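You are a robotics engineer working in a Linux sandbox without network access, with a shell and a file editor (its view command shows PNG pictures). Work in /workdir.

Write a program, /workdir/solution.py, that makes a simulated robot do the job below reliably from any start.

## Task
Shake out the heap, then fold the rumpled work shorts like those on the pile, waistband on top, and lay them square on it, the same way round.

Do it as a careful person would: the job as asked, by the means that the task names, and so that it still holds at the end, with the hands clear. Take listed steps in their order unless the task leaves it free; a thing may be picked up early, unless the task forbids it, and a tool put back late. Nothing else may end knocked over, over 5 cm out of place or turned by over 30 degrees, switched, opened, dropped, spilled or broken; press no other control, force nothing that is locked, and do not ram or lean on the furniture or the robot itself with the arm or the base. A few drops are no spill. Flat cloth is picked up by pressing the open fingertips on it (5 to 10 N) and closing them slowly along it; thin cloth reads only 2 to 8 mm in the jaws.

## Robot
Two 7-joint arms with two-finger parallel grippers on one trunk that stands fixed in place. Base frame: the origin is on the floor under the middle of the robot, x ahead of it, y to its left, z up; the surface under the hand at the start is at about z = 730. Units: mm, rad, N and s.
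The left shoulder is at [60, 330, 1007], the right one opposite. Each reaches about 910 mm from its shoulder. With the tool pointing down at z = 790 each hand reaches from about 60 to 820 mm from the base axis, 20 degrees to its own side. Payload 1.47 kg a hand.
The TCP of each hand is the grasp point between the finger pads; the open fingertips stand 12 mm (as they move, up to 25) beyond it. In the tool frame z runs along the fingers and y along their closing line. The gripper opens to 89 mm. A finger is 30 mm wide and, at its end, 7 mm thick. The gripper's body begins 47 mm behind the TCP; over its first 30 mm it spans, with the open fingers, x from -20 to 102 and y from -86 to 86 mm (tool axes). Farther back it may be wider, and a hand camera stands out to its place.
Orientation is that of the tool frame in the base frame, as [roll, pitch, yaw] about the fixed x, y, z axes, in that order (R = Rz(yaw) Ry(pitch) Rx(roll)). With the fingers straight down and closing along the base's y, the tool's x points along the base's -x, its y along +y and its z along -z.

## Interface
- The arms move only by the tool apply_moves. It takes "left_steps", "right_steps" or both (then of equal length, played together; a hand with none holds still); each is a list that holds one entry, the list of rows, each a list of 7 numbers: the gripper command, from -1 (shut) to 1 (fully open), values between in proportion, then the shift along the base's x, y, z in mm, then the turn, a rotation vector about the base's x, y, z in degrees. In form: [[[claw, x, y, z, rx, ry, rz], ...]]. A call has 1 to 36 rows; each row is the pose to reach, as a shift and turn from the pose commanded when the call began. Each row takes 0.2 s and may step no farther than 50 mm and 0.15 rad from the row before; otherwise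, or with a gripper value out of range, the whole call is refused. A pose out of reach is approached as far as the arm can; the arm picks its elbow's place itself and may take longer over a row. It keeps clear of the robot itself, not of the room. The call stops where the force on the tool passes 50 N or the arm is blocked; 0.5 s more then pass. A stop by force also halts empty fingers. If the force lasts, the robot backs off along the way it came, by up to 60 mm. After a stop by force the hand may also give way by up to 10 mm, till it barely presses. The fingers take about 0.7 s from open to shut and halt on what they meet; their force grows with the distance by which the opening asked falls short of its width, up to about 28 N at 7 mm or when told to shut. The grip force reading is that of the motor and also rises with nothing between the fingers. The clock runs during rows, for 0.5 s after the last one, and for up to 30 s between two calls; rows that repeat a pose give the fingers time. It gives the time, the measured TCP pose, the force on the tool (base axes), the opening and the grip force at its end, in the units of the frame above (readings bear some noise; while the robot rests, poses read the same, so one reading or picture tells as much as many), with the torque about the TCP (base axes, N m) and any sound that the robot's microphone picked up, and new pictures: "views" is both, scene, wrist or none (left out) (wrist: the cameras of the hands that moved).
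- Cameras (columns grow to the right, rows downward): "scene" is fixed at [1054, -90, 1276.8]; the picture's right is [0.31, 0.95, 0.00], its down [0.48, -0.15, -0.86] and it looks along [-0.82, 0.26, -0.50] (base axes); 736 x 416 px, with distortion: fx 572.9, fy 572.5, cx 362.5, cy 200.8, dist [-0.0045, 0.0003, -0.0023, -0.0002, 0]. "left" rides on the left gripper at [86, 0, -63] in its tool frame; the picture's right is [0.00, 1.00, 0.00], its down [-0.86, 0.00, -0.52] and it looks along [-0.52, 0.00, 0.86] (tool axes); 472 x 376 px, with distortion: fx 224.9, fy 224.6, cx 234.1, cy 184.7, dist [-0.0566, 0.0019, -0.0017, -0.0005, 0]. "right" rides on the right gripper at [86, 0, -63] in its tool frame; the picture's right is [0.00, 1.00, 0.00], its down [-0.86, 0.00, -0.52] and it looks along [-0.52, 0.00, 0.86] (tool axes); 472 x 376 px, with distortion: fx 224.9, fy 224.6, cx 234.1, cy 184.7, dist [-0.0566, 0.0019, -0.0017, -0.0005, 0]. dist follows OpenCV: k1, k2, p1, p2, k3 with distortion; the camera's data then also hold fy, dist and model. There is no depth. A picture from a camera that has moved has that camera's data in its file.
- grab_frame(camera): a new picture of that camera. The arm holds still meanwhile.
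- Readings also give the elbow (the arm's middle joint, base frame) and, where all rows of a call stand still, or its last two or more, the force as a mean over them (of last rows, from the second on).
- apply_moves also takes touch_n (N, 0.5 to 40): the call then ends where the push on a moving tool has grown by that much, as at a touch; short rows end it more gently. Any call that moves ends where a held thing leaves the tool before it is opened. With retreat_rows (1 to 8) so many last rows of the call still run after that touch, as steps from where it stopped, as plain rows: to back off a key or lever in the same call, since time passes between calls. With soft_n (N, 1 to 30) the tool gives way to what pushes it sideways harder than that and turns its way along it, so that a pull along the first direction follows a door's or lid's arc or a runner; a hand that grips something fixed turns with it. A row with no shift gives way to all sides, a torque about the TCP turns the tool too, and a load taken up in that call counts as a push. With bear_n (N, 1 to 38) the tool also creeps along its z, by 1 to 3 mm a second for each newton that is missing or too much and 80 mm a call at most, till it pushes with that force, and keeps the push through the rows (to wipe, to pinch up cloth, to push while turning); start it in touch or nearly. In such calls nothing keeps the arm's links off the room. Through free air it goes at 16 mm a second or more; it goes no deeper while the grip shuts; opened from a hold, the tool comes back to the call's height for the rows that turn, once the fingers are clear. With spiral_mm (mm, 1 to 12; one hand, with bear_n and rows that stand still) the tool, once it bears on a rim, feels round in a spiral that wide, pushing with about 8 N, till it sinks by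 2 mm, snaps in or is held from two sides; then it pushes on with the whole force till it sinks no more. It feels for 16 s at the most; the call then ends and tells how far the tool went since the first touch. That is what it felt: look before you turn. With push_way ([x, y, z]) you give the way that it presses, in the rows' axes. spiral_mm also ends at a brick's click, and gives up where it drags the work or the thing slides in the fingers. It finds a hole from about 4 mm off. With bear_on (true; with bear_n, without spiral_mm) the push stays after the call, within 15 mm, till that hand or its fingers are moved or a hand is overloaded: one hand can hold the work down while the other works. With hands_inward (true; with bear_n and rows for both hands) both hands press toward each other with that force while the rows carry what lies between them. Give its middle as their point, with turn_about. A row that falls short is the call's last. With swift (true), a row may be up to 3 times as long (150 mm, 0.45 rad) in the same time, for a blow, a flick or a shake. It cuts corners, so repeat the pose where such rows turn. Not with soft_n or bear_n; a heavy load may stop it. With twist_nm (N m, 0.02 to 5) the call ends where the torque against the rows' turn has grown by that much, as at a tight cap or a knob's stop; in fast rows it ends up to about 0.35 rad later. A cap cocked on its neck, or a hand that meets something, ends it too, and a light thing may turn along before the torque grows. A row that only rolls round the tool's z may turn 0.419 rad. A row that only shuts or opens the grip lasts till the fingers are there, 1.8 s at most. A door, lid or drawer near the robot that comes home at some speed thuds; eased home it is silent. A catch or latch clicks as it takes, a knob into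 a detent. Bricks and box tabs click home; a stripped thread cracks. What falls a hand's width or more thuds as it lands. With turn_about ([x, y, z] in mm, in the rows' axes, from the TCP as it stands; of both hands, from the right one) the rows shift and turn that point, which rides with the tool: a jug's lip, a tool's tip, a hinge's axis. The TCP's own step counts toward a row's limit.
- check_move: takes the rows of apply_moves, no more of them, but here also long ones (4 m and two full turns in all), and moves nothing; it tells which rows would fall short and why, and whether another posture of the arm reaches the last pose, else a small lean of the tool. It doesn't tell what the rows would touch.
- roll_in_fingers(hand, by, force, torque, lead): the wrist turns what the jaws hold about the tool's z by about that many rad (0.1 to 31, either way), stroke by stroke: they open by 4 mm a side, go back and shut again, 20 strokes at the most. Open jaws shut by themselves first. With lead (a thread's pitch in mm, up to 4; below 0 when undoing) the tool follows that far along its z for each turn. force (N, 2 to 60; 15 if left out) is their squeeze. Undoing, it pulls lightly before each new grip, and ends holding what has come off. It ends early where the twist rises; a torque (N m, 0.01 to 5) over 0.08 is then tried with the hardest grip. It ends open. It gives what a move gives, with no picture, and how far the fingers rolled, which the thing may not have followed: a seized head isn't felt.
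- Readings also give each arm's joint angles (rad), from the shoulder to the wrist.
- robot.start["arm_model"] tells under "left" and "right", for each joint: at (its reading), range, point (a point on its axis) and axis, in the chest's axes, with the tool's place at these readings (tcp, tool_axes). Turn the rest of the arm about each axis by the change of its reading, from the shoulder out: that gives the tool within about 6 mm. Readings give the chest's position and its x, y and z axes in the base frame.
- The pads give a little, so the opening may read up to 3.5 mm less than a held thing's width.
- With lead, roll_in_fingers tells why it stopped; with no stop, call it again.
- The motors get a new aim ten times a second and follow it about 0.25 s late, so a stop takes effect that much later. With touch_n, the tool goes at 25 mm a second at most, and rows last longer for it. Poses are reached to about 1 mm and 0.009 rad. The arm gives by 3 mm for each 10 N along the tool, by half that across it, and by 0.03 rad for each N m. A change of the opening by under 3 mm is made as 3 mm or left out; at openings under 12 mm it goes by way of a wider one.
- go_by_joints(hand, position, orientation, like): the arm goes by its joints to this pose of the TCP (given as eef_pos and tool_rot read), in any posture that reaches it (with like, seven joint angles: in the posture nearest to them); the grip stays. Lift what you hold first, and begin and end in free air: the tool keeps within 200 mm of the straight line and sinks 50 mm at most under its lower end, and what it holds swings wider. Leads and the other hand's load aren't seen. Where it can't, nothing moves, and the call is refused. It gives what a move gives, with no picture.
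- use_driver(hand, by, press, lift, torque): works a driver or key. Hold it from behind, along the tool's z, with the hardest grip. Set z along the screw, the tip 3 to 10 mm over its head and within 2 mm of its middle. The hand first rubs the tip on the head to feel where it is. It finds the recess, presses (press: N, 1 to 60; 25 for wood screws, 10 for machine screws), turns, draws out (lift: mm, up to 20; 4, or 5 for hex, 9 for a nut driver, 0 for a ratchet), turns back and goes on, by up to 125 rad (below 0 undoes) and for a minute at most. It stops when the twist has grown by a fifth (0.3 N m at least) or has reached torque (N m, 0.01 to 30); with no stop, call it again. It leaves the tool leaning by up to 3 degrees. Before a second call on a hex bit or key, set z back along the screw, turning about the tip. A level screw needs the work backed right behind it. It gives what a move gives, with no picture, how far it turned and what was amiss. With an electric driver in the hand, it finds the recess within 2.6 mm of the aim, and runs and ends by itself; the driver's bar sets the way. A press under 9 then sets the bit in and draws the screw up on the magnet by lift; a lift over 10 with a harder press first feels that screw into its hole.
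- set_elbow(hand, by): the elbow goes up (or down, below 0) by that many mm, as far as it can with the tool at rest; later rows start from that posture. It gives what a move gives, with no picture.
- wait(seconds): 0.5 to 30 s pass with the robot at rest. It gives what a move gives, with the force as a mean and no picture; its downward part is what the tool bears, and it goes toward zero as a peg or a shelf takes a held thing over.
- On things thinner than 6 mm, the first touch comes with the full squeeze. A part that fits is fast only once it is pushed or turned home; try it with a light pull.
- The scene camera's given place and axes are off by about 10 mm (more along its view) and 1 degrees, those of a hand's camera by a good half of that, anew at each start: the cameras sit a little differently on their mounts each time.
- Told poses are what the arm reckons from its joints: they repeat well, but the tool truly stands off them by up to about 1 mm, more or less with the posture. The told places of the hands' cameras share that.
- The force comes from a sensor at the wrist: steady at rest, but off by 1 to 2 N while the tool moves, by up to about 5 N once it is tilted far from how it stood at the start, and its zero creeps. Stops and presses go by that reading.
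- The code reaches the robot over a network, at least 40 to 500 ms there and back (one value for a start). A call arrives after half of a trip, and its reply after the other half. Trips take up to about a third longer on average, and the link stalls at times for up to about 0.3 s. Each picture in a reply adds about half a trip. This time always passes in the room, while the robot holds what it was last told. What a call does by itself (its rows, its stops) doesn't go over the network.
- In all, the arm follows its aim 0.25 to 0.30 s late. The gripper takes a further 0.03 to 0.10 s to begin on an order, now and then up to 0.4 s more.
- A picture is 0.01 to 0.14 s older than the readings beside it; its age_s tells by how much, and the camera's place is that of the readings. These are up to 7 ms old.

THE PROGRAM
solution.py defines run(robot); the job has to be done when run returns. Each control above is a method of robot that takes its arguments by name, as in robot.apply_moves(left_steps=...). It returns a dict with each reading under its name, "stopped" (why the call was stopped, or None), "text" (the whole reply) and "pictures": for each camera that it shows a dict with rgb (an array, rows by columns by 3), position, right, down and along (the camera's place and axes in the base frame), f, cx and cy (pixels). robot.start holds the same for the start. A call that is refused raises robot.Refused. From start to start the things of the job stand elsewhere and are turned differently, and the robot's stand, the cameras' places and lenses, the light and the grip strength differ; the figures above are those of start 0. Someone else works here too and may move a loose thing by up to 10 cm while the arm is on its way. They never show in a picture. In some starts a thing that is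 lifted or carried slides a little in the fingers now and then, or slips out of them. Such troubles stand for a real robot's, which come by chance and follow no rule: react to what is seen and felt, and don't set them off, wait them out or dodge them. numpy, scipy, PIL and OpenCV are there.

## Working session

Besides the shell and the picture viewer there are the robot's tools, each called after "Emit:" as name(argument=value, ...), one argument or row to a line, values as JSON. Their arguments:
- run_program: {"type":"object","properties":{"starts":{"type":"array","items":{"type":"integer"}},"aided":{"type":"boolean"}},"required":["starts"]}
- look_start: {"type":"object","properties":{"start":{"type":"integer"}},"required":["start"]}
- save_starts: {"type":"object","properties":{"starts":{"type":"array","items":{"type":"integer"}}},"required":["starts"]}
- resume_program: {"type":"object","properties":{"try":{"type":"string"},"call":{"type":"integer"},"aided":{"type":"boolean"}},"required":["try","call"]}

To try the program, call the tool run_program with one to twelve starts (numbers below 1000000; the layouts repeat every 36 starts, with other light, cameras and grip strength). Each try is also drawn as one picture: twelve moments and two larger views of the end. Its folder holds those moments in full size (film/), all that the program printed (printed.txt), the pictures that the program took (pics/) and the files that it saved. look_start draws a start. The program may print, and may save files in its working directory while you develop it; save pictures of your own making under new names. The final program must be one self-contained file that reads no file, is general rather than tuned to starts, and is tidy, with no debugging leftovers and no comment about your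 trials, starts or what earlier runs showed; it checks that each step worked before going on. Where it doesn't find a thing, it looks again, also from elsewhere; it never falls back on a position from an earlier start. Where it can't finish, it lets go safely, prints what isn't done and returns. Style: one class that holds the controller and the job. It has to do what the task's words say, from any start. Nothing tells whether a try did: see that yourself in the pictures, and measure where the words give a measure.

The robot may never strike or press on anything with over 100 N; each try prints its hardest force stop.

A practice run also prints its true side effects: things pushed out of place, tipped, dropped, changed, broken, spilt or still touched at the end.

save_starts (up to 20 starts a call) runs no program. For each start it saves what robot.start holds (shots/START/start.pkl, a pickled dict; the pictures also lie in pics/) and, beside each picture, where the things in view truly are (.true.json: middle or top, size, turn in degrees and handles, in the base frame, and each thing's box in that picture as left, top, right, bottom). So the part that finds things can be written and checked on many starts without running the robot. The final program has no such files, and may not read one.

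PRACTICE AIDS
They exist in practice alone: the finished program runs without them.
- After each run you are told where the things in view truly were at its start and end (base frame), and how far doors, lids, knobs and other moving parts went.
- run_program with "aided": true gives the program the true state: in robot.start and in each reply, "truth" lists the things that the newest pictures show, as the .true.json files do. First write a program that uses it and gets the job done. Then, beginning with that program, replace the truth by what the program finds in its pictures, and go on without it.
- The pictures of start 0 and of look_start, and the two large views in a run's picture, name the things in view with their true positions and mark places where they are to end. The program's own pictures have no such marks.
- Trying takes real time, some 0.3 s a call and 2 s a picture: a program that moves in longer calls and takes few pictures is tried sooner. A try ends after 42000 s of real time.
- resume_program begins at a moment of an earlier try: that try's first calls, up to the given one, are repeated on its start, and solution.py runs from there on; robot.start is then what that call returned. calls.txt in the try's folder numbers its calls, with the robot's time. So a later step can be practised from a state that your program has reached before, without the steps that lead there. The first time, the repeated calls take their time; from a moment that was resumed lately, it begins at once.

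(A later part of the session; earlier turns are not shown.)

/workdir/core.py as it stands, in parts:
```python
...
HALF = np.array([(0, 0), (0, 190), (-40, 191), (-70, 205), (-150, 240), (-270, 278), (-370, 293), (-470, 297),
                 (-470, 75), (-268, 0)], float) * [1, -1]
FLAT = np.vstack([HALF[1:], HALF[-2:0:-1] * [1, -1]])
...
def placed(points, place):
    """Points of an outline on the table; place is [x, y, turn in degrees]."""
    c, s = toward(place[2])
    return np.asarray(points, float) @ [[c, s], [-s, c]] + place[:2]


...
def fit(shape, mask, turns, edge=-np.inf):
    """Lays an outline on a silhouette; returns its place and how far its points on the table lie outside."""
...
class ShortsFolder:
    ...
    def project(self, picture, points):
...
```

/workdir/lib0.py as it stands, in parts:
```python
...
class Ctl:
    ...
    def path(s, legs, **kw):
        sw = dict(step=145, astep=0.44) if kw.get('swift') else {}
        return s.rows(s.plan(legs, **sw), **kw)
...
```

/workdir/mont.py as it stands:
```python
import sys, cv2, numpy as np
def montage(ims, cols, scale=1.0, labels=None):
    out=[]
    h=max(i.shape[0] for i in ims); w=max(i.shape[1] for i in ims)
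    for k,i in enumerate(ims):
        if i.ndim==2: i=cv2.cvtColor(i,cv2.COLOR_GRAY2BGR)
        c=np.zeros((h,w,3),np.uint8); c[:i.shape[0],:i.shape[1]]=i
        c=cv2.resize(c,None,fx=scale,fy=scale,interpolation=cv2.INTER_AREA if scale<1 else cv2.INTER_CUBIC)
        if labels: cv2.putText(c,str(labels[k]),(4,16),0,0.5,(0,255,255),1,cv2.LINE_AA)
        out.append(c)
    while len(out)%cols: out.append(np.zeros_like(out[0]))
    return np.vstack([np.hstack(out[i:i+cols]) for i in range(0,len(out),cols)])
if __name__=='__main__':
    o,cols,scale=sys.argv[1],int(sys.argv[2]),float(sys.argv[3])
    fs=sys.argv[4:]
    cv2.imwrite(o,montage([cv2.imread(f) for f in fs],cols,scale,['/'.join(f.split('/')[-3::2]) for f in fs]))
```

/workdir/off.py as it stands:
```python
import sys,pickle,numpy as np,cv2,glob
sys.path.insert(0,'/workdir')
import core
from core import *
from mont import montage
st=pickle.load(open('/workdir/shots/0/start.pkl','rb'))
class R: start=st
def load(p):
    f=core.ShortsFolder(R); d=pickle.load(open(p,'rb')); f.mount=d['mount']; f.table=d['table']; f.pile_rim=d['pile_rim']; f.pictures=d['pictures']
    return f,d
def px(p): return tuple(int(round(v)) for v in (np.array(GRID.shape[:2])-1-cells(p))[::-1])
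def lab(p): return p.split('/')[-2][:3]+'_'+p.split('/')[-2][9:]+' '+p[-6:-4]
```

View /workdir/tmp/a.png

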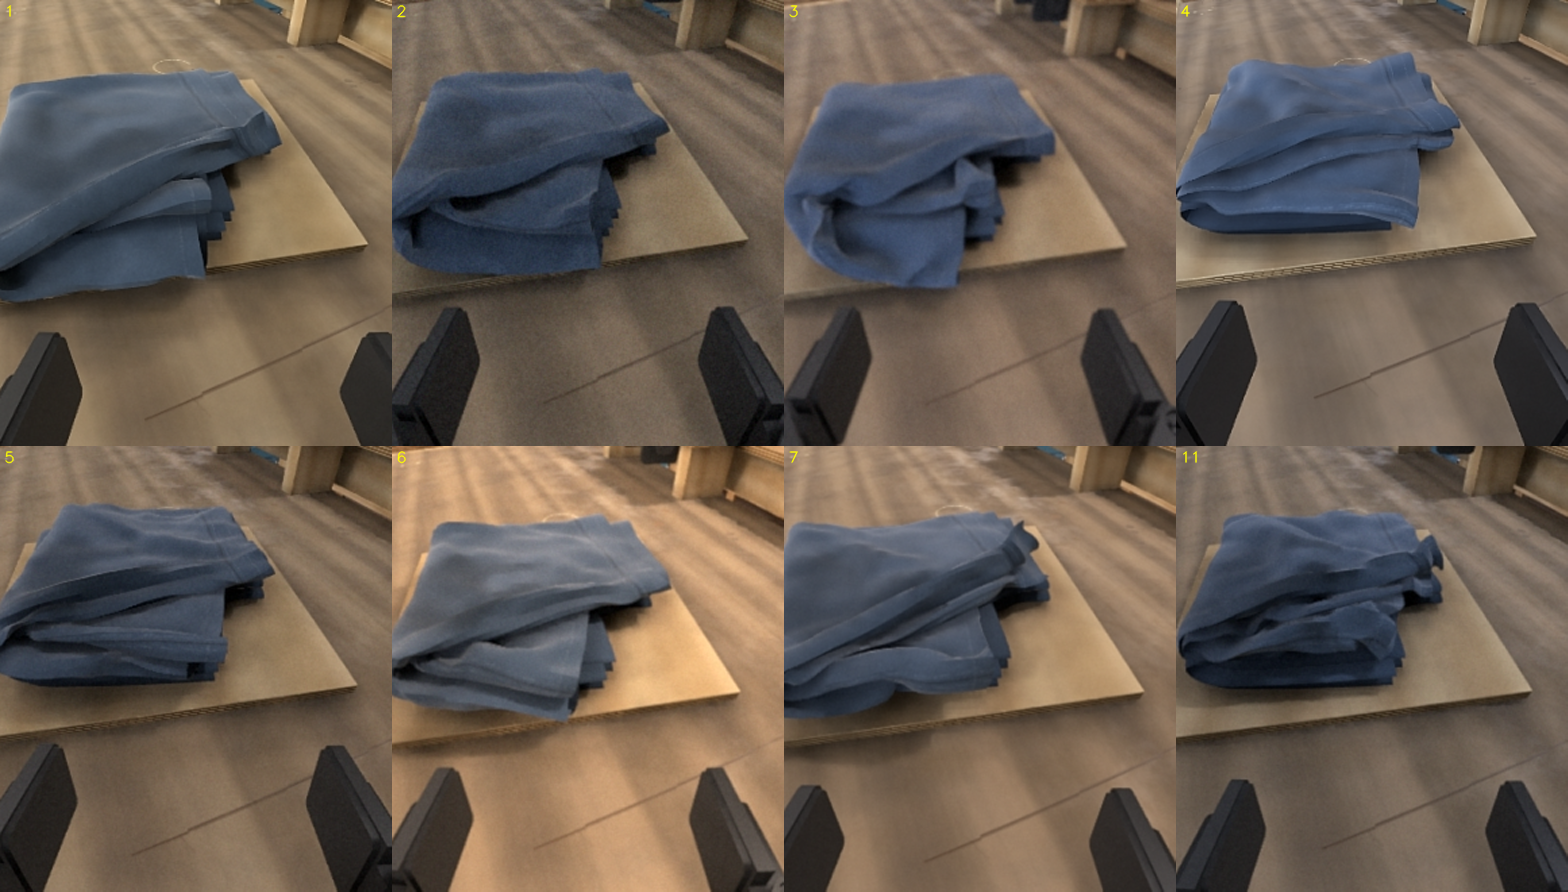

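```bash
cd /workdir && cat > tmp/v5.py <<'E'
import sys,glob,cv2,re
sys.path.insert(0,'/workdir')
from mont import montage
run=sys.argv[1]; cam=sys.argv[2]; idx=[int(i) for i in sys.argv[3].split(',')]
ims=[];lab=[]
for s in sys.argv[4:]:
    sc=sorted(glob.glob(f'runs/{run}_start{s}/pics/*_scene.png'))[-6:]
    for i in idx:
        f=sc[i].replace('scene',cam); im=cv2.imread(f); ims.append(im[:300,60:400]); lab.append(s+' '+f.split('/')[-1][:3])
cv2.imwrite('tmp/a.png',montage(ims,2*len(idx) if len(idx)<=4 else len(idx),0.58,lab))
E
python tmp/v5.py 019 left 1,3,4,5 1 2 3 4 5 6 7 11
```

```text
(no output)
```

View /workdir/tmp/a.png

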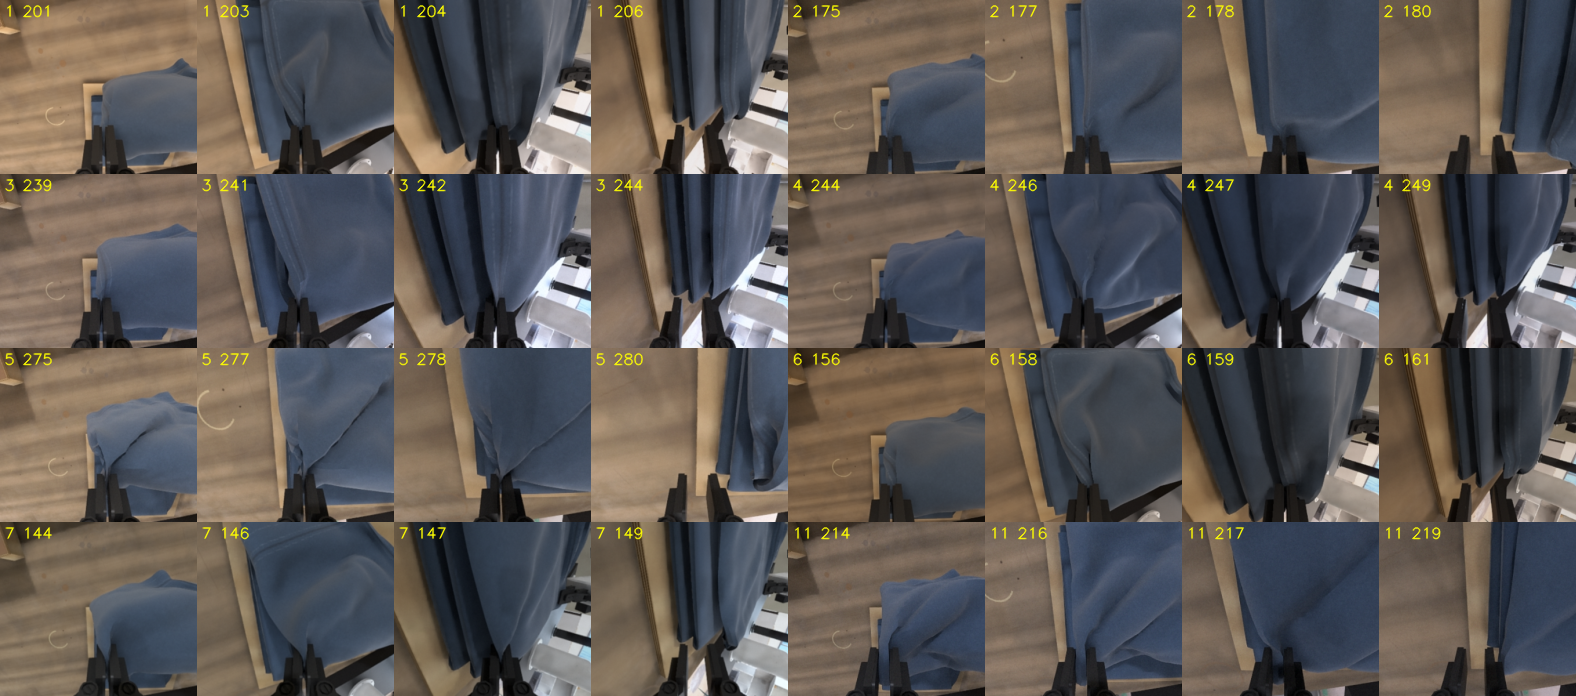

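```bash
cd /workdir && python - <<'E'
import glob,pickle,cv2,numpy as np
from mont import montage
ims=[];lab=[]
for s in (2,4,6,1,3,5,7,11):
    fs=sorted(glob.glob(f'runs/019_start{s}/top_*.pkl')); ds=[(f,pickle.load(open(f,'rb'))) for f in fs]
    a=[f for f,d in ds if d['tag']=='half fold'][-1]; b=[f for f,d in ds if d['tag']=='half'][-1]
    ia=cv2.imread(a[:-3]+'png')[120:400,250:575]; ib=cv2.imread(b[:-3]+'png')[120:400,395:575]
    ims.append(np.hstack([ia,ib])); lab.append(s)
cv2.imwrite('tmp/a.png',montage(ims,3,1.08,lab))
E
```

```text
(no output)
```

View /workdir/tmp/a.png

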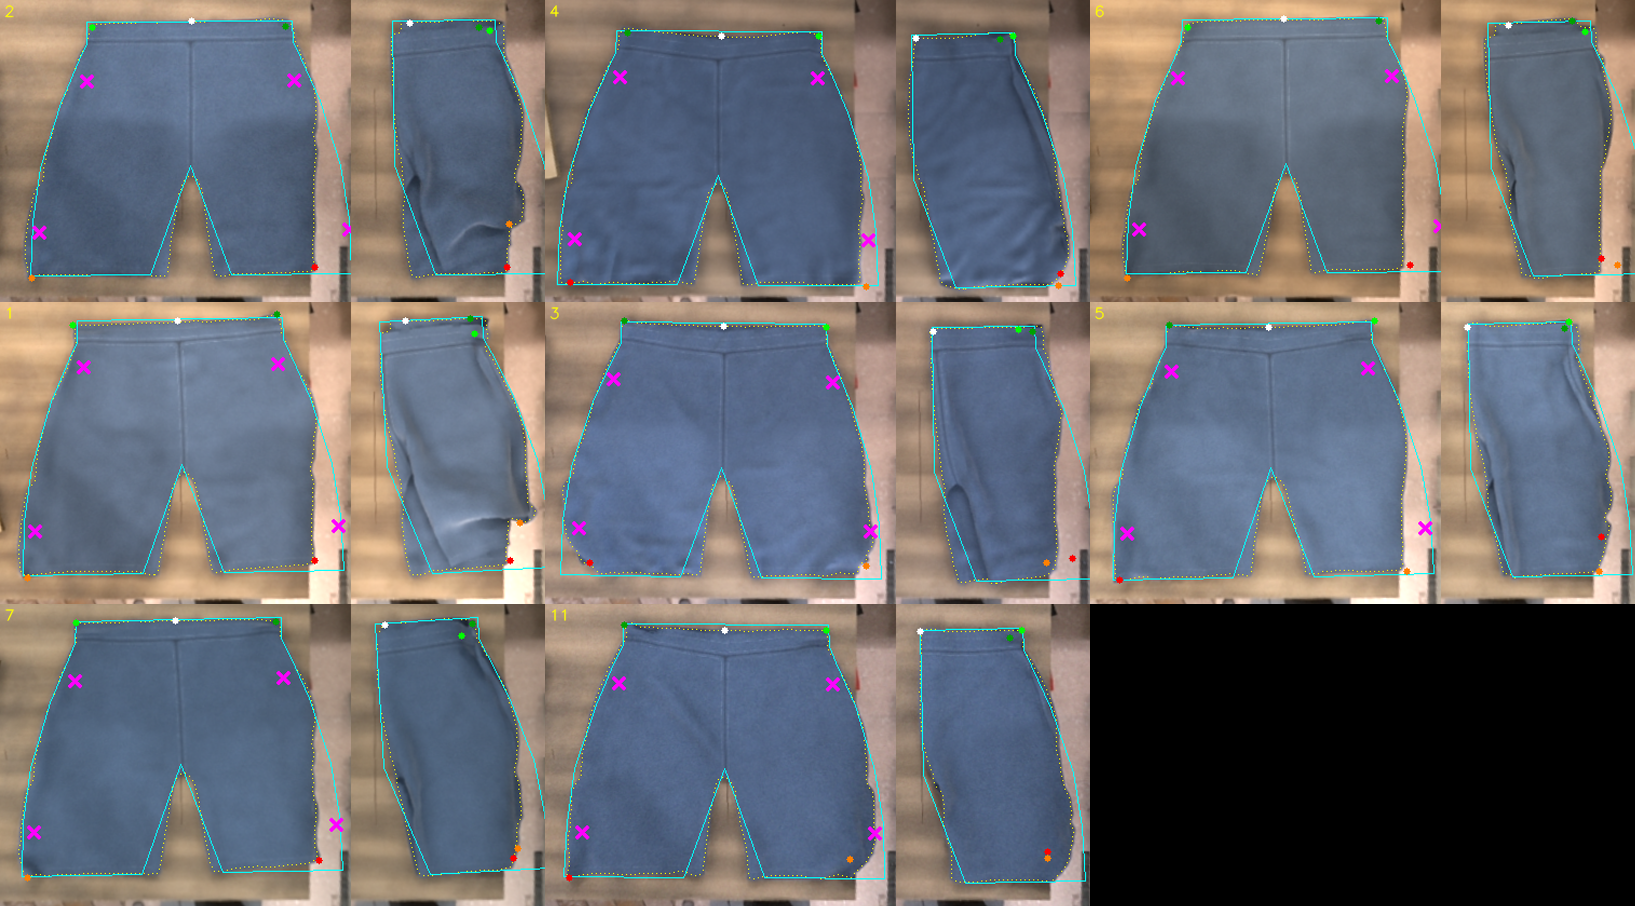

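```bash
cd /workdir && for s in 2 6 4; do echo $s; tac runs/019_start$s/log.txt | sed '/== half fold/q' | tac | head -16 | cut -c1-230; done; grep -A7 "== half fold" runs/019_start1/log.txt | head -8 | cut -c1-230;  grep -A7 "== half fold" runs/019_start2/log.txt | head -8| cut -c1-230; for s in 6 4; do ls runs/019_start$s/pics | grep png | tail -42 | head -20| tr '\n' ' '; echo; done
```

```text
2
== half fold [[628, 339, 754, -21, 0, 0, -1], [349, 426, 757, 80, 5, 30, -1], [631, -45], [355, -148]]
#107 apply  t260.4 r6 l[636, 358, 854] F[-0.1, -0.3, -0.2] w39.4/0 e292 q[-0.4, 0.2, -0.6] r[349, 426, 857] F[-0.8, 0.3, 0.7] w40.1/0 e-88 q[0.5, -0.4, -0.1]
#108 apply  t261.5 r5 l[636, 358, 768] F[-0.7, -0.6, -1.0] w39.4/0 e290 q[-0.4, 0.3, -0.6] r[350, 426, 772] F[-1.1, 0.0, 0.4] w40.1/0 e-76 q[0.4, -0.4, -0.1]
#109 apply {'bear_n': 7.0} t262.7 r10 l[636, 357, 759] F[0.0, -0.2, -0.7] w39.4/0 e289 q[-0.4, 0.3, -0.6] r[350, 430, 764] F[-0.7, 0.0, 0.9] w40.1/0 e-73 q[0.4, -0.4, -0.1]
#110 apply {'bear_n': 7.0} t264.7 r25 l[630, 340, 757] F[-0.3, 2.4, 6.7] w3.1/17 e283 q[-0.4, 0.3, -0.6] r[352, 436, 761] F[-0.5, -2.1, 6.5] w2.4/6 e-68 q[0.4, -0.4, -0.1]
#111 apply  t266.2 r22 l[628, 338, 777] F[-0.5, -0.2, -0.5] w3.1/18 e284 q[-0.4, 0.3, -0.6] r[351, 435, 781] F[-0.2, -0.5, 0.5] w2.4/6 e-71 q[0.4, -0.4, -0.1]
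#112 apply  t269.7 r50 l[627, 241, 888] F[-0.6, -0.4, -0.8] w3.1/17 e377 q[0.7, -0.4, 0.2] r[349, 288, 954] F[0.0, 0.0, -0.4] w2.4/6 e-134 q[0.4, -0.3, -0.1]
#113 apply  t271.1 r20 l[628, 145, 926] F[-0.8, -0.1, -1.0] w3.1/17 e338 q[0.7, -0.4, 0.5] r[351, 144, 1013] F[0.7, 0.1, -1.5] w2.4/6 e-235 q[0.5, -0.1, -0.3]
#114 apply  t272.5 r18 l[628, 49, 907] F[-2.0, 0.3, -0.6] w3.1/16 e293 q[0.6, -0.4, 0.9] r[352, -2, 984] F[1.6, 0.3, -1.3] w2.4/6 e-307 q[0.4, 0.1, -0.6]
#115 apply  t275.4 r43 l[629, -48, 764] F[-2.7, -0.7, 2.7] w3.1/16 e225 q[0.5, -0.5, 1.2] r[359, -145, 762] F[3.1, 1.6, -0.1] w2.4/6 e-282 q[0.2, -0.1, -0.8]
#116 apply  t280.4 r73 l[629, -62, 821] F[-0.3, 0.0, -0.9] w40.5/0 e215 q[0.5, -0.4, 1.2] r[358, -160, 820] F[0.6, 0.1, -0.6] w40.5/0 e-299 q[0.2, -0.0, -0.9]
#117 apply  t281.6 r10 l[628, -62, 875] F[0.1, 0.5, -0.1] w40.5/0 e228 q[0.5, -0.4, 1.2] r[358, -160, 875] F[0.2, 0.1, -0.5] w40.5/0 e-314 q[0.2, 0.0, -0.9]
#118 apply  t284.5 r5 r[479, -261, 1044] F[-0.1, 0.2, -0.3] w88.7/0 e-323 q[0.1, 0.0, 0.1]
#119 apply  t287.1 r4 l[562, 171, 1135] F[-0.4, 0.4, -0.3] w88.4/0 e301 q[0.6, 0.1, 0.2]
#120 apply  t289.1 r4 l[344, 172, 1148] F[-0.2, -0.2, -0.1] w88.4/0 e281 q[0.4, 0.3, 0.2]
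#121 go_by {'hand': 'left'} t290.6 r2 l[346, 174, 1153] F[0.4, -0.2, -0.9] w88.4/0 e384 q[0.0, 0.0, 0.5]
6
== half fold [[635, 336, 754, -21, 0, 0, -1], [354, 408, 757, 83, 3, 30, -1], [638, -61], [360, -150]]
#76 apply  t229.9 r6 l[642, 354, 854] F[0.4, -0.1, 0.4] w40.5/0 e321 q[-0.2, 0.1, -0.5] r[353, 409, 858] F[0.2, -0.4, -0.3] w39.4/0 e-106 q[0.6, -0.5, -0.1]
#77 apply  t232.2 r9 l[642, 354, 768] F[0.6, -0.4, 0.6] w40.5/0 e317 q[-0.2, 0.1, -0.5] r[354, 409, 772] F[0.4, -0.6, 0.1] w39.4/0 e-93 q[0.5, -0.6, -0.1]
#78 apply {'bear_n': 7.0} t233.7 r8 l[642, 354, 760] F[0.5, -0.3, 0.4] w40.5/0 e317 q[-0.2, 0.1, -0.5] r[354, 413, 765] F[0.5, -0.3, 0.1] w39.4/0 e-89 q[0.5, -0.5, -0.1]
#79 apply {'bear_n': 7.0} t236.1 r28 l[636, 337, 757] F[-1.1, 2.0, 7.5] w2.0/20 e310 q[-0.2, 0.1, -0.5] r[358, 419, 761] F[1.7, -2.9, 6.1] w2.0/28 e-83 q[0.5, -0.5, -0.1]
#80 apply  t237.4 r20 l[634, 335, 777] F[-0.5, 0.0, 0.5] w2.0/20 e311 q[-0.2, 0.1, -0.5] r[356, 419, 780] F[1.4, -1.4, -0.4] w2.0/26 e-86 q[0.5, -0.5, -0.1]
#81 apply  t241.5 r56 l[634, 236, 892] F[-0.8, -0.3, 0.5] w2.0/20 e372 q[0.7, -0.4, 0.2] r[352, 276, 948] F[1.7, 0.0, -1.2] w2.0/27 e-143 q[0.6, -0.4, -0.2]
#82 apply  t243.3 r22 l[635, 137, 932] F[-2.3, -0.2, 0.7] w2.0/20 e331 q[0.7, -0.4, 0.6] r[355, 134, 1004] F[3.1, 0.2, -1.6] w2.0/26 e-244 q[0.6, -0.2, -0.3]
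#83 apply  t245.3 r23 l[635, 37, 911] F[-2.7, -0.9, 1.3] w2.0/20 e280 q[0.6, -0.4, 0.9] r[357, -8, 977] F[4.0, 1.0, -1.4] w2.0/27 e-302 q[0.5, 0.1, -0.7]
#84 apply  t248.4 r44 l[635, -64, 764] F[-4.6, -1.3, 5.1] w2.0/20 e209 q[0.5, -0.5, 1.2] r[364, -146, 761] F[5.0, 2.1, -0.2] w2.0/26 e-291 q[0.4, -0.1, -0.8]
#85 apply  t254.2 r79 l[636, -102, 822] F[0.5, -0.1, 0.4] w39.4/0 e177 q[0.4, -0.5, 1.2] r[363, -187, 819] F[0.9, 0.0, -0.1] w40.1/0 e-305 q[0.4, -0.0, -1.0]
#86 apply  t256.2 r3 l[635, -102, 876] F[0.3, -0.5, 0.3] w39.4/0 e215 q[0.5, -0.4, 1.2] r[363, -187, 874] F[0.7, 0.2, -0.1] w40.1/0 e-311 q[0.3, 0.1, -1.1]
#87 apply  t259.6 r4 r[477, -261, 1043] F[0.4, 0.2, -0.3] w88.7/0 e-314 q[0.3, 0.1, 0.1]
#88 apply  t262.7 r5 l[562, 173, 1134] F[0.2, -0.2, 0.5] w88.7/0 e302 q[0.6, 0.1, 0.2]
#89 apply  t265.3 r3 l[345, 174, 1148] F[0.3, -0.1, 0.5] w88.7/0 e283 q[0.4, 0.3, 0.2]
#90 go_by {'hand': 'left'} t267.3 r3 l[346, 174, 1153] F[0.5, -0.2, 0.4] w88.7/0 e385 q[0.0, 0.0, 0.5]
4
== half fold [[636, 361, 754, -25, 0, 0, -1], [335, 443, 757, 84, 4, 35, -1], [634, -6], [334, -99]]
#146 apply  t467.0 r11 l[644, 380, 854] F[0.0, 0.5, 0.0] w39.7/0 e270 q[-0.7, 0.4, -0.8] r[335, 443, 855] F[-0.1, -0.4, 0.5] w39.7/0 e-85 q[0.5, -0.4, -0.1]
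#147 apply  t469.2 r27 l[643, 380, 768] F[0.0, 0.5, 0.3] w39.7/0 e263 q[-0.6, 0.5, -0.8] r[335, 443, 770] F[-0.3, 0.1, 1.2] w39.7/0 e-73 q[0.4, -0.4, -0.2]
#148 apply {'bear_n': 7.0} t470.7 r34 l[643, 380, 759] F[-0.1, 0.7, 0.4] w39.7/0 e263 q[-0.6, 0.5, -0.9] r[336, 447, 765] F[-0.7, -0.2, 1.2] w39.7/0 e-70 q[0.4, -0.4, -0.2]
#149 apply {'bear_n': 7.0} t473.1 r84 l[637, 363, 757] F[-0.3, 2.8, 6.7] w2.4/12 e256 q[-0.6, 0.5, -0.8] r[337, 453, 761] F[0.2, -1.9, 5.3] w2.9/7 e-65 q[0.4, -0.4, -0.2]
#150 apply  t475.1 r45 l[636, 362, 778] F[-0.6, 0.9, 0.3] w2.4/12 e257 q[-0.6, 0.5, -0.8] r[337, 452, 782] F[0.6, -0.4, 1.0] w2.9/7 e-69 q[0.4, -0.4, -0.2]
#151 apply  t478.7 r81 l[634, 268, 872] F[-0.6, 0.4, -0.4] w2.4/12 e338 q[0.3, -0.1, -0.0] r[333, 313, 928] F[0.5, 0.3, 0.0] w2.9/7 e-130 q[0.4, -0.3, -0.1]
#152 apply  t481.6 r40 l[633, 176, 905] F[-0.5, 0.9, -0.2] w2.4/12 e308 q[0.3, -0.1, 0.3] r[334, 179, 978] F[0.8, 0.1, -0.5] w2.9/7 e-200 q[0.1, -0.0, -0.4]
#153 apply  t483.8 r29 l[633, 84, 872] F[-0.8, 0.1, 0.1] w2.4/13 e272 q[0.2, -0.2, 0.7] r[333, 40, 928] F[1.2, 0.2, -0.7] w2.9/7 e-286 q[0.1, 0.0, -0.5]
#154 apply  t486.8 r46 l[632, -9, 764] F[-2.3, -0.9, 3.6] w2.4/13 e216 q[0.2, -0.2, 1.0] r[337, -95, 761] F[2.7, 1.5, 0.6] w2.9/7 e-254 q[0.0, -0.0, -0.8]
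#155 apply  t491.9 r82 l[633, -22, 822] F[0.0, 0.6, -0.2] w40.3/0 e214 q[0.2, -0.2, 1.0] r[336, -111, 821] F[0.4, -0.1, -0.8] w39.7/0 e-290 q[-0.0, -0.0, -0.8]
#156 apply  t494.5 r7 l[632, -22, 876] F[-0.1, 0.5, 0.1] w40.3/0 e216 q[0.2, -0.1, 1.0] r[337, -111, 876] F[0.3, 0.0, -0.6] w39.7/0 e-318 q[0.0, 0.0, -0.8]
#157 apply  t497.8 r4 r[480, -261, 1045] F[0.0, -0.2, -0.4] w88.3/0 e-338 q[-0.1, -0.0, 0.2]
#158 apply  t501.4 r4 l[562, 172, 1135] F[0.2, 0.5, -0.2] w88.3/0 e321 q[0.2, -0.0, 0.3]
#159 apply  t504.1 r6 l[345, 172, 1148] F[-0.2, 0.7, 0.0] w88.3/0 e352 q[0.2, 0.1, 0.4]
== saved half call 159 [481.0, 38.0, 736.0] [595.0, 674.0, 766.0] [595. 674.  10.]
== half fold [[649, 352, 754, -23, 0, 0, -1], [346, 437, 769, 80, 6, 34, -1], [648, -16], [347, -113]]
#77 apply  t219.9 r6 l[657, 370, 853] F[-0.4, -0.3, 0.3] w39.6/0 e323 q[-0.2, 0.1, -0.5] r[347, 438, 868] F[-0.1, 0.3, -0.2] w40.0/0 e-89 q[0.5, -0.4, -0.0]
#78 apply  t221.3 r2 l[657, 370, 767] F[-0.4, -0.4, -0.1] w39.6/0 e323 q[-0.2, 0.1, -0.6] r[346, 438, 782] F[0.2, 0.2, -0.5] w40.0/0 e-77 q[0.4, -0.5, -0.0]
#79 apply {'bear_n': 7.0} t222.8 r6 l[658, 371, 758] F[-0.2, -0.2, 0.5] w39.6/0 e324 q[-0.2, 0.2, -0.6] r[347, 443, 774] F[0.1, 0.4, -0.1] w40.0/0 e-74 q[0.4, -0.4, -0.0]
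#80 apply {'bear_n': 7.0} t225.0 r25 l[651, 354, 756] F[0.5, 1.5, 6.2] w2.4/18 e316 q[-0.2, 0.1, -0.5] r[348, 446, 770] F[-0.2, 0.1, -0.2] w0.0/21 e-71 q[0.4, -0.4, -0.1]
#81 apply  t226.8 r19 l[649, 352, 776] F[-0.2, -0.5, 0.0] w2.4/18 e317 q[-0.2, 0.1, -0.5] r[347, 445, 793] F[0.1, 0.4, -0.2] w0.0/21 e-74 q[0.4, -0.4, -0.1]
#82 apply  t230.7 r15 l[649, 351, 895] F[-0.7, -0.3, 0.3] w44.4/0 e320 q[-0.2, 0.1, -0.5] r[347, 446, 914] F[-0.3, 0.3, -0.1] w44.0/0 e-91 q[0.3, -0.5, 0.1]
#83 apply  t232.5 r2 l[649, 352, 896] F[-0.1, -0.3, 0.1] w44.4/0 e320 q[-0.2, 0.1, -0.5] r[347, 446, 914] F[0.0, 0.3, -0.2] w44.0/0 e-91 q[0.3, -0.5, 0.1]
== half fold [[612, 358, 754, -20, 0, 0, -1], [332, 435, 757, 78, 7, 34, -1], [608, -31], [329, -116]]
#76 apply  t195.9 r7 l[618, 378, 853] F[-0.5, 0.6, -0.8] w40.1/0 e247 q[-0.8, 0.5, -0.8] r[331, 434, 856] F[-1.0, -0.2, 0.7] w40.1/0 e-90 q[0.4, -0.5, 0.1]
#77 apply  t197.1 r5 l[618, 378, 767] F[-0.3, -0.2, 0.0] w40.1/0 e238 q[-0.7, 0.7, -0.8] r[332, 435, 771] F[-1.1, -0.1, 0.9] w40.1/0 e-76 q[0.4, -0.5, 0.1]
#78 apply {'bear_n': 7.0} t198.2 r12 l[618, 377, 758] F[0.0, 0.2, 0.0] w40.1/0 e238 q[-0.7, 0.7, -0.9] r[332, 438, 765] F[-1.0, -0.1, 1.0] w40.1/0 e-72 q[0.4, -0.5, 0.1]
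#79 apply {'bear_n': 7.0} t200.2 r26 l[613, 360, 757] F[-0.3, 1.2, 7.0] w3.1/28 e231 q[-0.7, 0.7, -0.8] r[334, 444, 761] F[-1.3, -1.2, 5.0] w0.0/1 e-70 q[0.4, -0.5, 0.0]
#80 apply  t201.1 r14 l[611, 359, 777] F[-0.2, 0.1, -0.7] w3.1/28 e232 q[-0.8, 0.6, -0.8] r[334, 444, 783] F[-0.3, 0.3, 1.7] w0.0/0 e-73 q[0.4, -0.5, 0.0]
#81 apply  t203.4 r12 l[610, 359, 897] F[0.2, -0.6, -1.0] w43.9/0 e250 q[-0.9, 0.4, -0.7] r[334, 443, 901] F[-0.9, -0.2, 0.3] w43.9/0 e-90 q[0.4, -0.5, 0.1]
#82 apply  t204.1 r1 l[611, 359, 898] F[0.1, 0.2, -0.3] w43.9/0 e250 q[-0.9, 0.4, -0.7] r[334, 444, 902] F[-1.0, 0.0, 1.2] w43.9/0 e-90 q[0.4, -0.5, 0.1]
116_left.png 118_left.png 125_left.png 126_left.png 132_left.png 133_left.png 139_left.png 140_left.png 147_left.png 150_right.png 151_right.png 152_right.png 154_left.png 154_right.png 154_scene.png 156_left.png 156_right.png 156_scene.png 157_left.png 157_right.png 
207_left.png 208_left.png 215_left.png 216_left.png 221_left.png 223_left.png 228_left.png 229_left.png 236_left.png 239_right.png 240_right.png 241_right.png 242_left.png 242_right.png 242_scene.png 244_left.png 244_right.png 244_scene.png 245_left.png 245_right.png 
```

```bash
cd /workdir && python - <<'E'
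import glob,cv2
from mont import montage
ims=[];lab=[]
for s in (6,2,4):
    sc=sorted(glob.glob(f'runs/019_start{s}/pics/*_scene.png'))[-8:-6]
    al=sorted(glob.glob(f'runs/019_start{s}/pics/*.png'))
    i=al.index(sc[0]); j=al.index(sc[1])
    fs=al[i-2:j+3]
    print([f.split('/')[-1] for f in fs])
    for f in fs:
        im=cv2.imread(f)
        if 'scene' in f: im=im[20:396,60:532]
        ims.append(im); lab.append(f'{s} '+f.split('/')[-1])
cv2.imwrite('tmp/a.png',montage(ims,4,0.8,lab))
E
```

```text
['108_left.png', '108_right.png', '110_scene.png', '112_left.png', '112_right.png', '112_scene.png', '113_left.png', '113_right.png']
['140_left.png', '140_right.png', '143_scene.png', '145_left.png', '145_right.png', '145_scene.png', '146_left.png', '146_right.png']
['187_left.png', '187_right.png', '189_scene.png', '191_left.png', '191_right.png', '191_scene.png', '192_left.png', '192_right.png']
```

View /workdir/tmp/a.png

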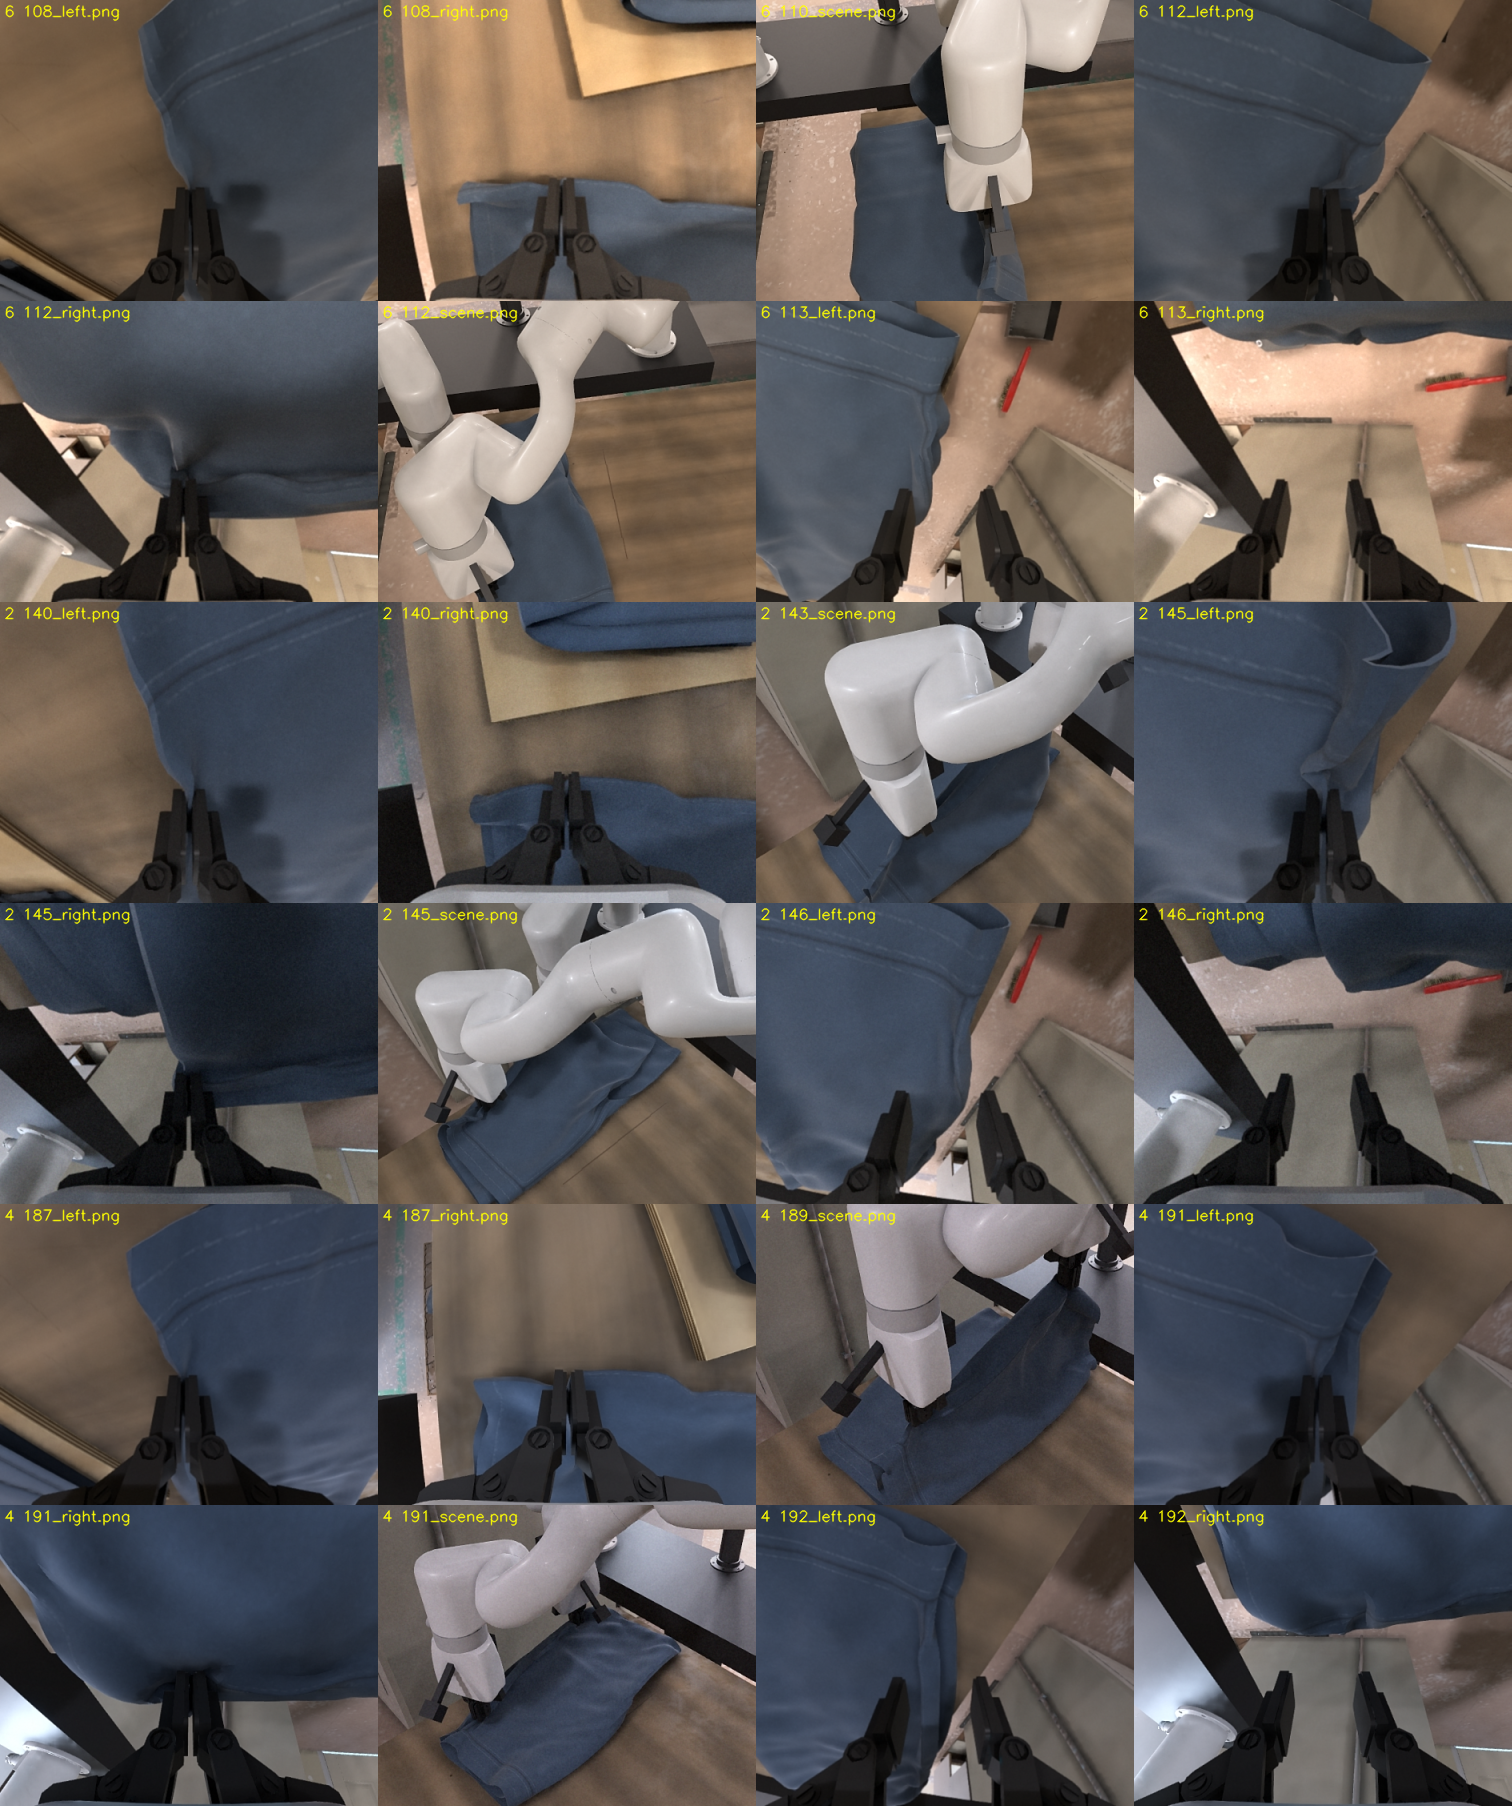

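```bash
cd /workdir && cat > tmp/v6.py <<'E'
import sys,glob,pickle,cv2,numpy as np
sys.path.insert(0,'/workdir')
from off import *
def rect(f,pic,place,xr,yr,z,res=1.0):
    u,v=np.meshgrid(np.arange(xr[1],xr[0],-res),np.arange(yr[1],yr[0],-res),indexing='ij')
    P=placed(np.stack([u,v],-1),place); U,V=f.project(pic,np.dstack([P,np.full(u.shape,z)]))
    g=cv2.remap(pic['rgb'].mean(2).astype(np.float32),U,V,cv2.INTER_CUBIC)
    g=g/cv2.GaussianBlur(g,(0,0),18)
    return np.clip(128+(g-1)*520,0,255).astype(np.uint8)
if __name__=='__main__':
    ims=[];lb=[]
    for s in (6,7,2,1,4,3,5,11):
        fs=sorted(glob.glob(f'runs/019_start{s}/top_*.pkl'))
        p=[x for x in fs if pickle.load(open(x,'rb'))['tag']=='half fold'][-1]
        f,d=load(p); place,_=fit(FLAT,d['mask'],[0],-78)
        ims.append(rect(f,f.pictures[0],place,(-290,20),(-200,200),735)); lb.append(s)
    cv2.imwrite('tmp/a.png',montage(ims,4,1,lb))
E
python tmp/v6.py; ls runs/019_start6/pics | head -40 | tr '\n' ' '; python mont.py tmp/b.png 2 1.7 runs/019_start6/pics/{010,011}_left.png 2>&1 | tail -1
```

```text
000_left.json 000_left.png 000_right.json 000_right.png 000_scene.json 000_scene.png 004_left.json 004_left.png 004_right.json 004_right.png 005_left.json 005_left.png 005_right.json 005_right.png 007_left.json 007_left.png 007_right.json 007_right.png 009_left.json 009_left.png 009_right.json 009_right.png 010_left.json 010_left.png 010_right.json 010_right.png 013_left.json 013_left.png 015_left.json 015_left.png 019_left.json 019_left.png 020_left.json 020_left.png 032_left.json 032_left.png 034_left.json 034_left.png 038_left.json 038_left.png AttributeError: 'NoneType' object has no attribute 'shape'
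```

View /workdir/tmp/a.png

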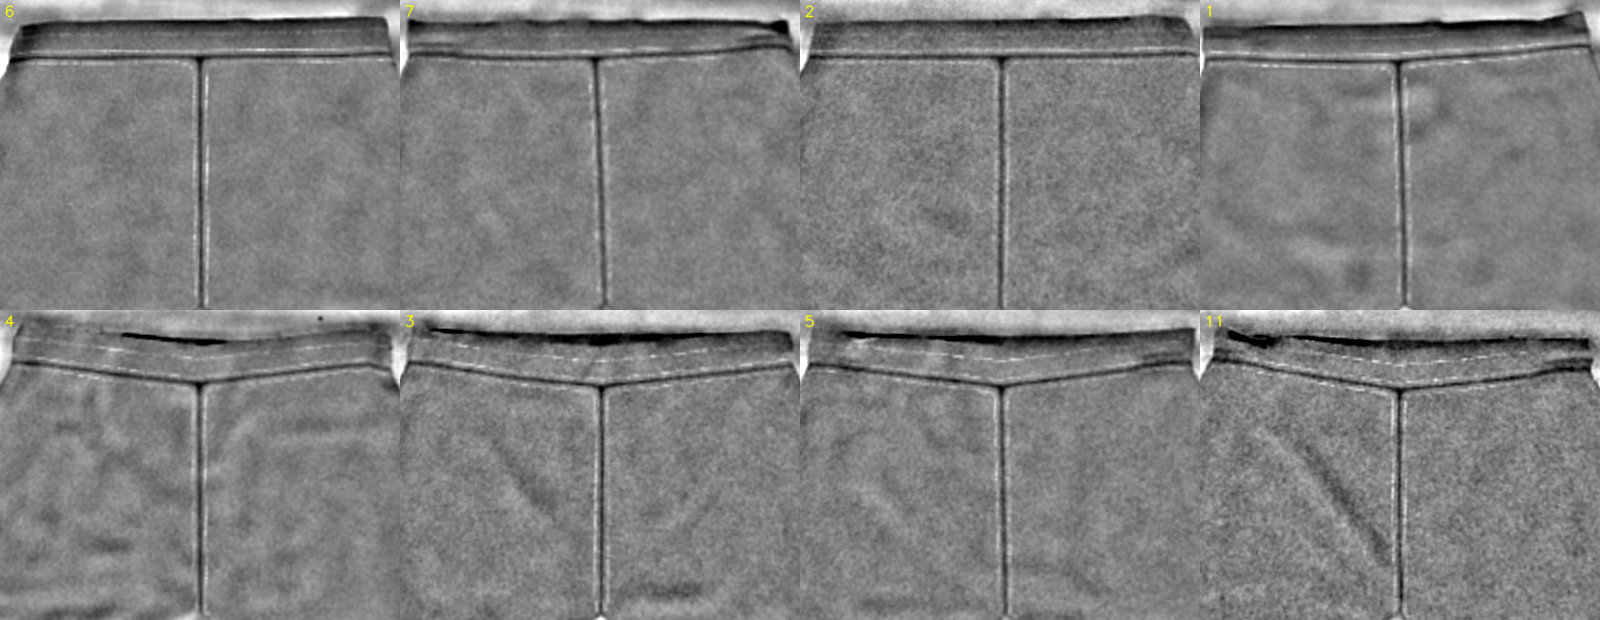

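```bash
cd /workdir && cat > tmp/v7.py <<'E'
import sys; sys.path.insert(0,'/workdir/tmp')
from v6 import *
import json
ims=[];lb=[]
for s in (6,7,4,3):
    f,d=load(sorted(glob.glob(f'runs/019_start{s}/top_*.pkl'))[0])
    st=pickle.load(open(sorted(glob.glob(f'runs/019_start{s}/state_*.pkl'),key=lambda x:int(x.split('_')[-1][:-4]))[0],'rb'))
    js=sorted(glob.glob(f'runs/019_start{s}/pics/*_left.json'))
    js=[j for j in js if 'true' not in j][7]
    j=json.load(open(j)); 
    if s==6: print(j)
    pic=dict(j); pic['hand']='left'; pic['rgb']=cv2.imread(js[:-4]+'png')[...,::-1]
    for k in ('position','right','down','along'): pic[k]=np.array(pic[k]) if k in pic else None
    ims.append(rect(f,pic,st['pile'],(-170,170),(-190,190),773)); lb.append(s)
for s in (6,7,4,3):
    fs=sorted(glob.glob(f'runs/019_start{s}/top_*.pkl'))
    p=[x for x in fs if pickle.load(open(x,'rb'))['tag']=='half'][-1]
    f,d=load(p); place,_=fit(HALF,d['mask'],[0],-78)
    ims.append(rect(f,f.pictures[0],place,(-305,35),(-343,37),745)); lb.append(s)
cv2.imwrite('tmp/a.png',montage(ims,4,1.05,lb))
E
python tmp/v7.py; python - <<'E'
import pickle,glob
d=pickle.load(open(sorted(glob.glob('/workdir/runs/019_start6/top_*.pkl'))[0],'rb')); print(d['true_pile'])
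E
```

```text
{'name': 'folded blue work shorts', 'centre': [540.0, 692.0, 766.0], 'size': [317.0, 278.0, 16.0], 'yaw': -83.0, 'tilt': 0, 'foot_top_z': [758.0, 774.0]}Traceback (most recent call last):
  File "/workdir/tmp/v7.py", line 10, in <module>
    j=json.load(open(j));
                     ^
NameError: name 'j' is not defined. Did you mean: 'js'?
```

View /workdir/tmp/a.png

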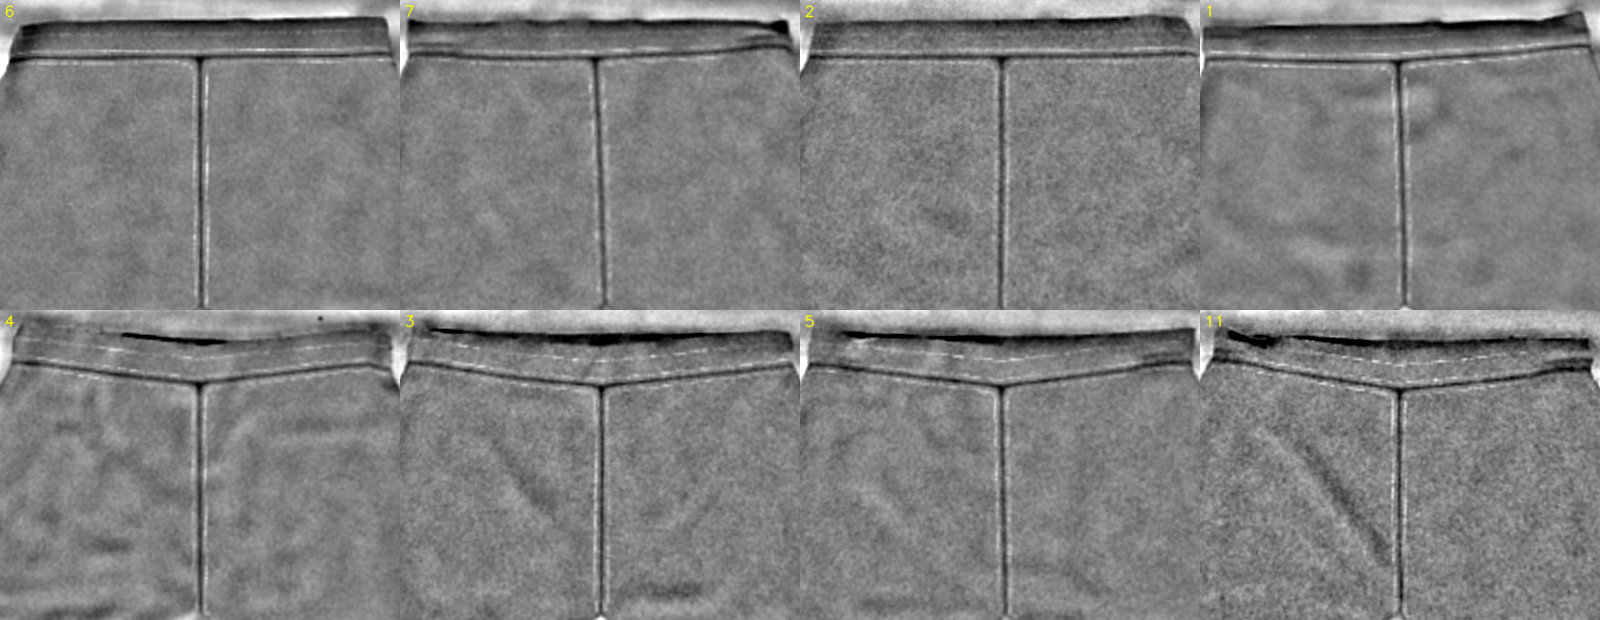

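```bash
cd /workdir && sed -i 's/j=json.load(open(j)); /j=json.load(open(js))/' tmp/v7.py && python tmp/v7.py 2>&1 | cut -c1-600
```

```text
{'position': [649.8, 559.2, 1182.1], 'right': [0.0126, -0.9846, -0.1746], 'down': [-0.9199, -0.0798, 0.3839], 'along': [-0.392, 0.1559, -0.9067], 'f': 224.9, 'cx': 234.1, 'cy': 184.7, 'fy': 224.6, 'dist': [-0.0566, 0.0019, -0.0017, -0.0005, 0], 'model': 'radial', 'age_s': 0.027}
```

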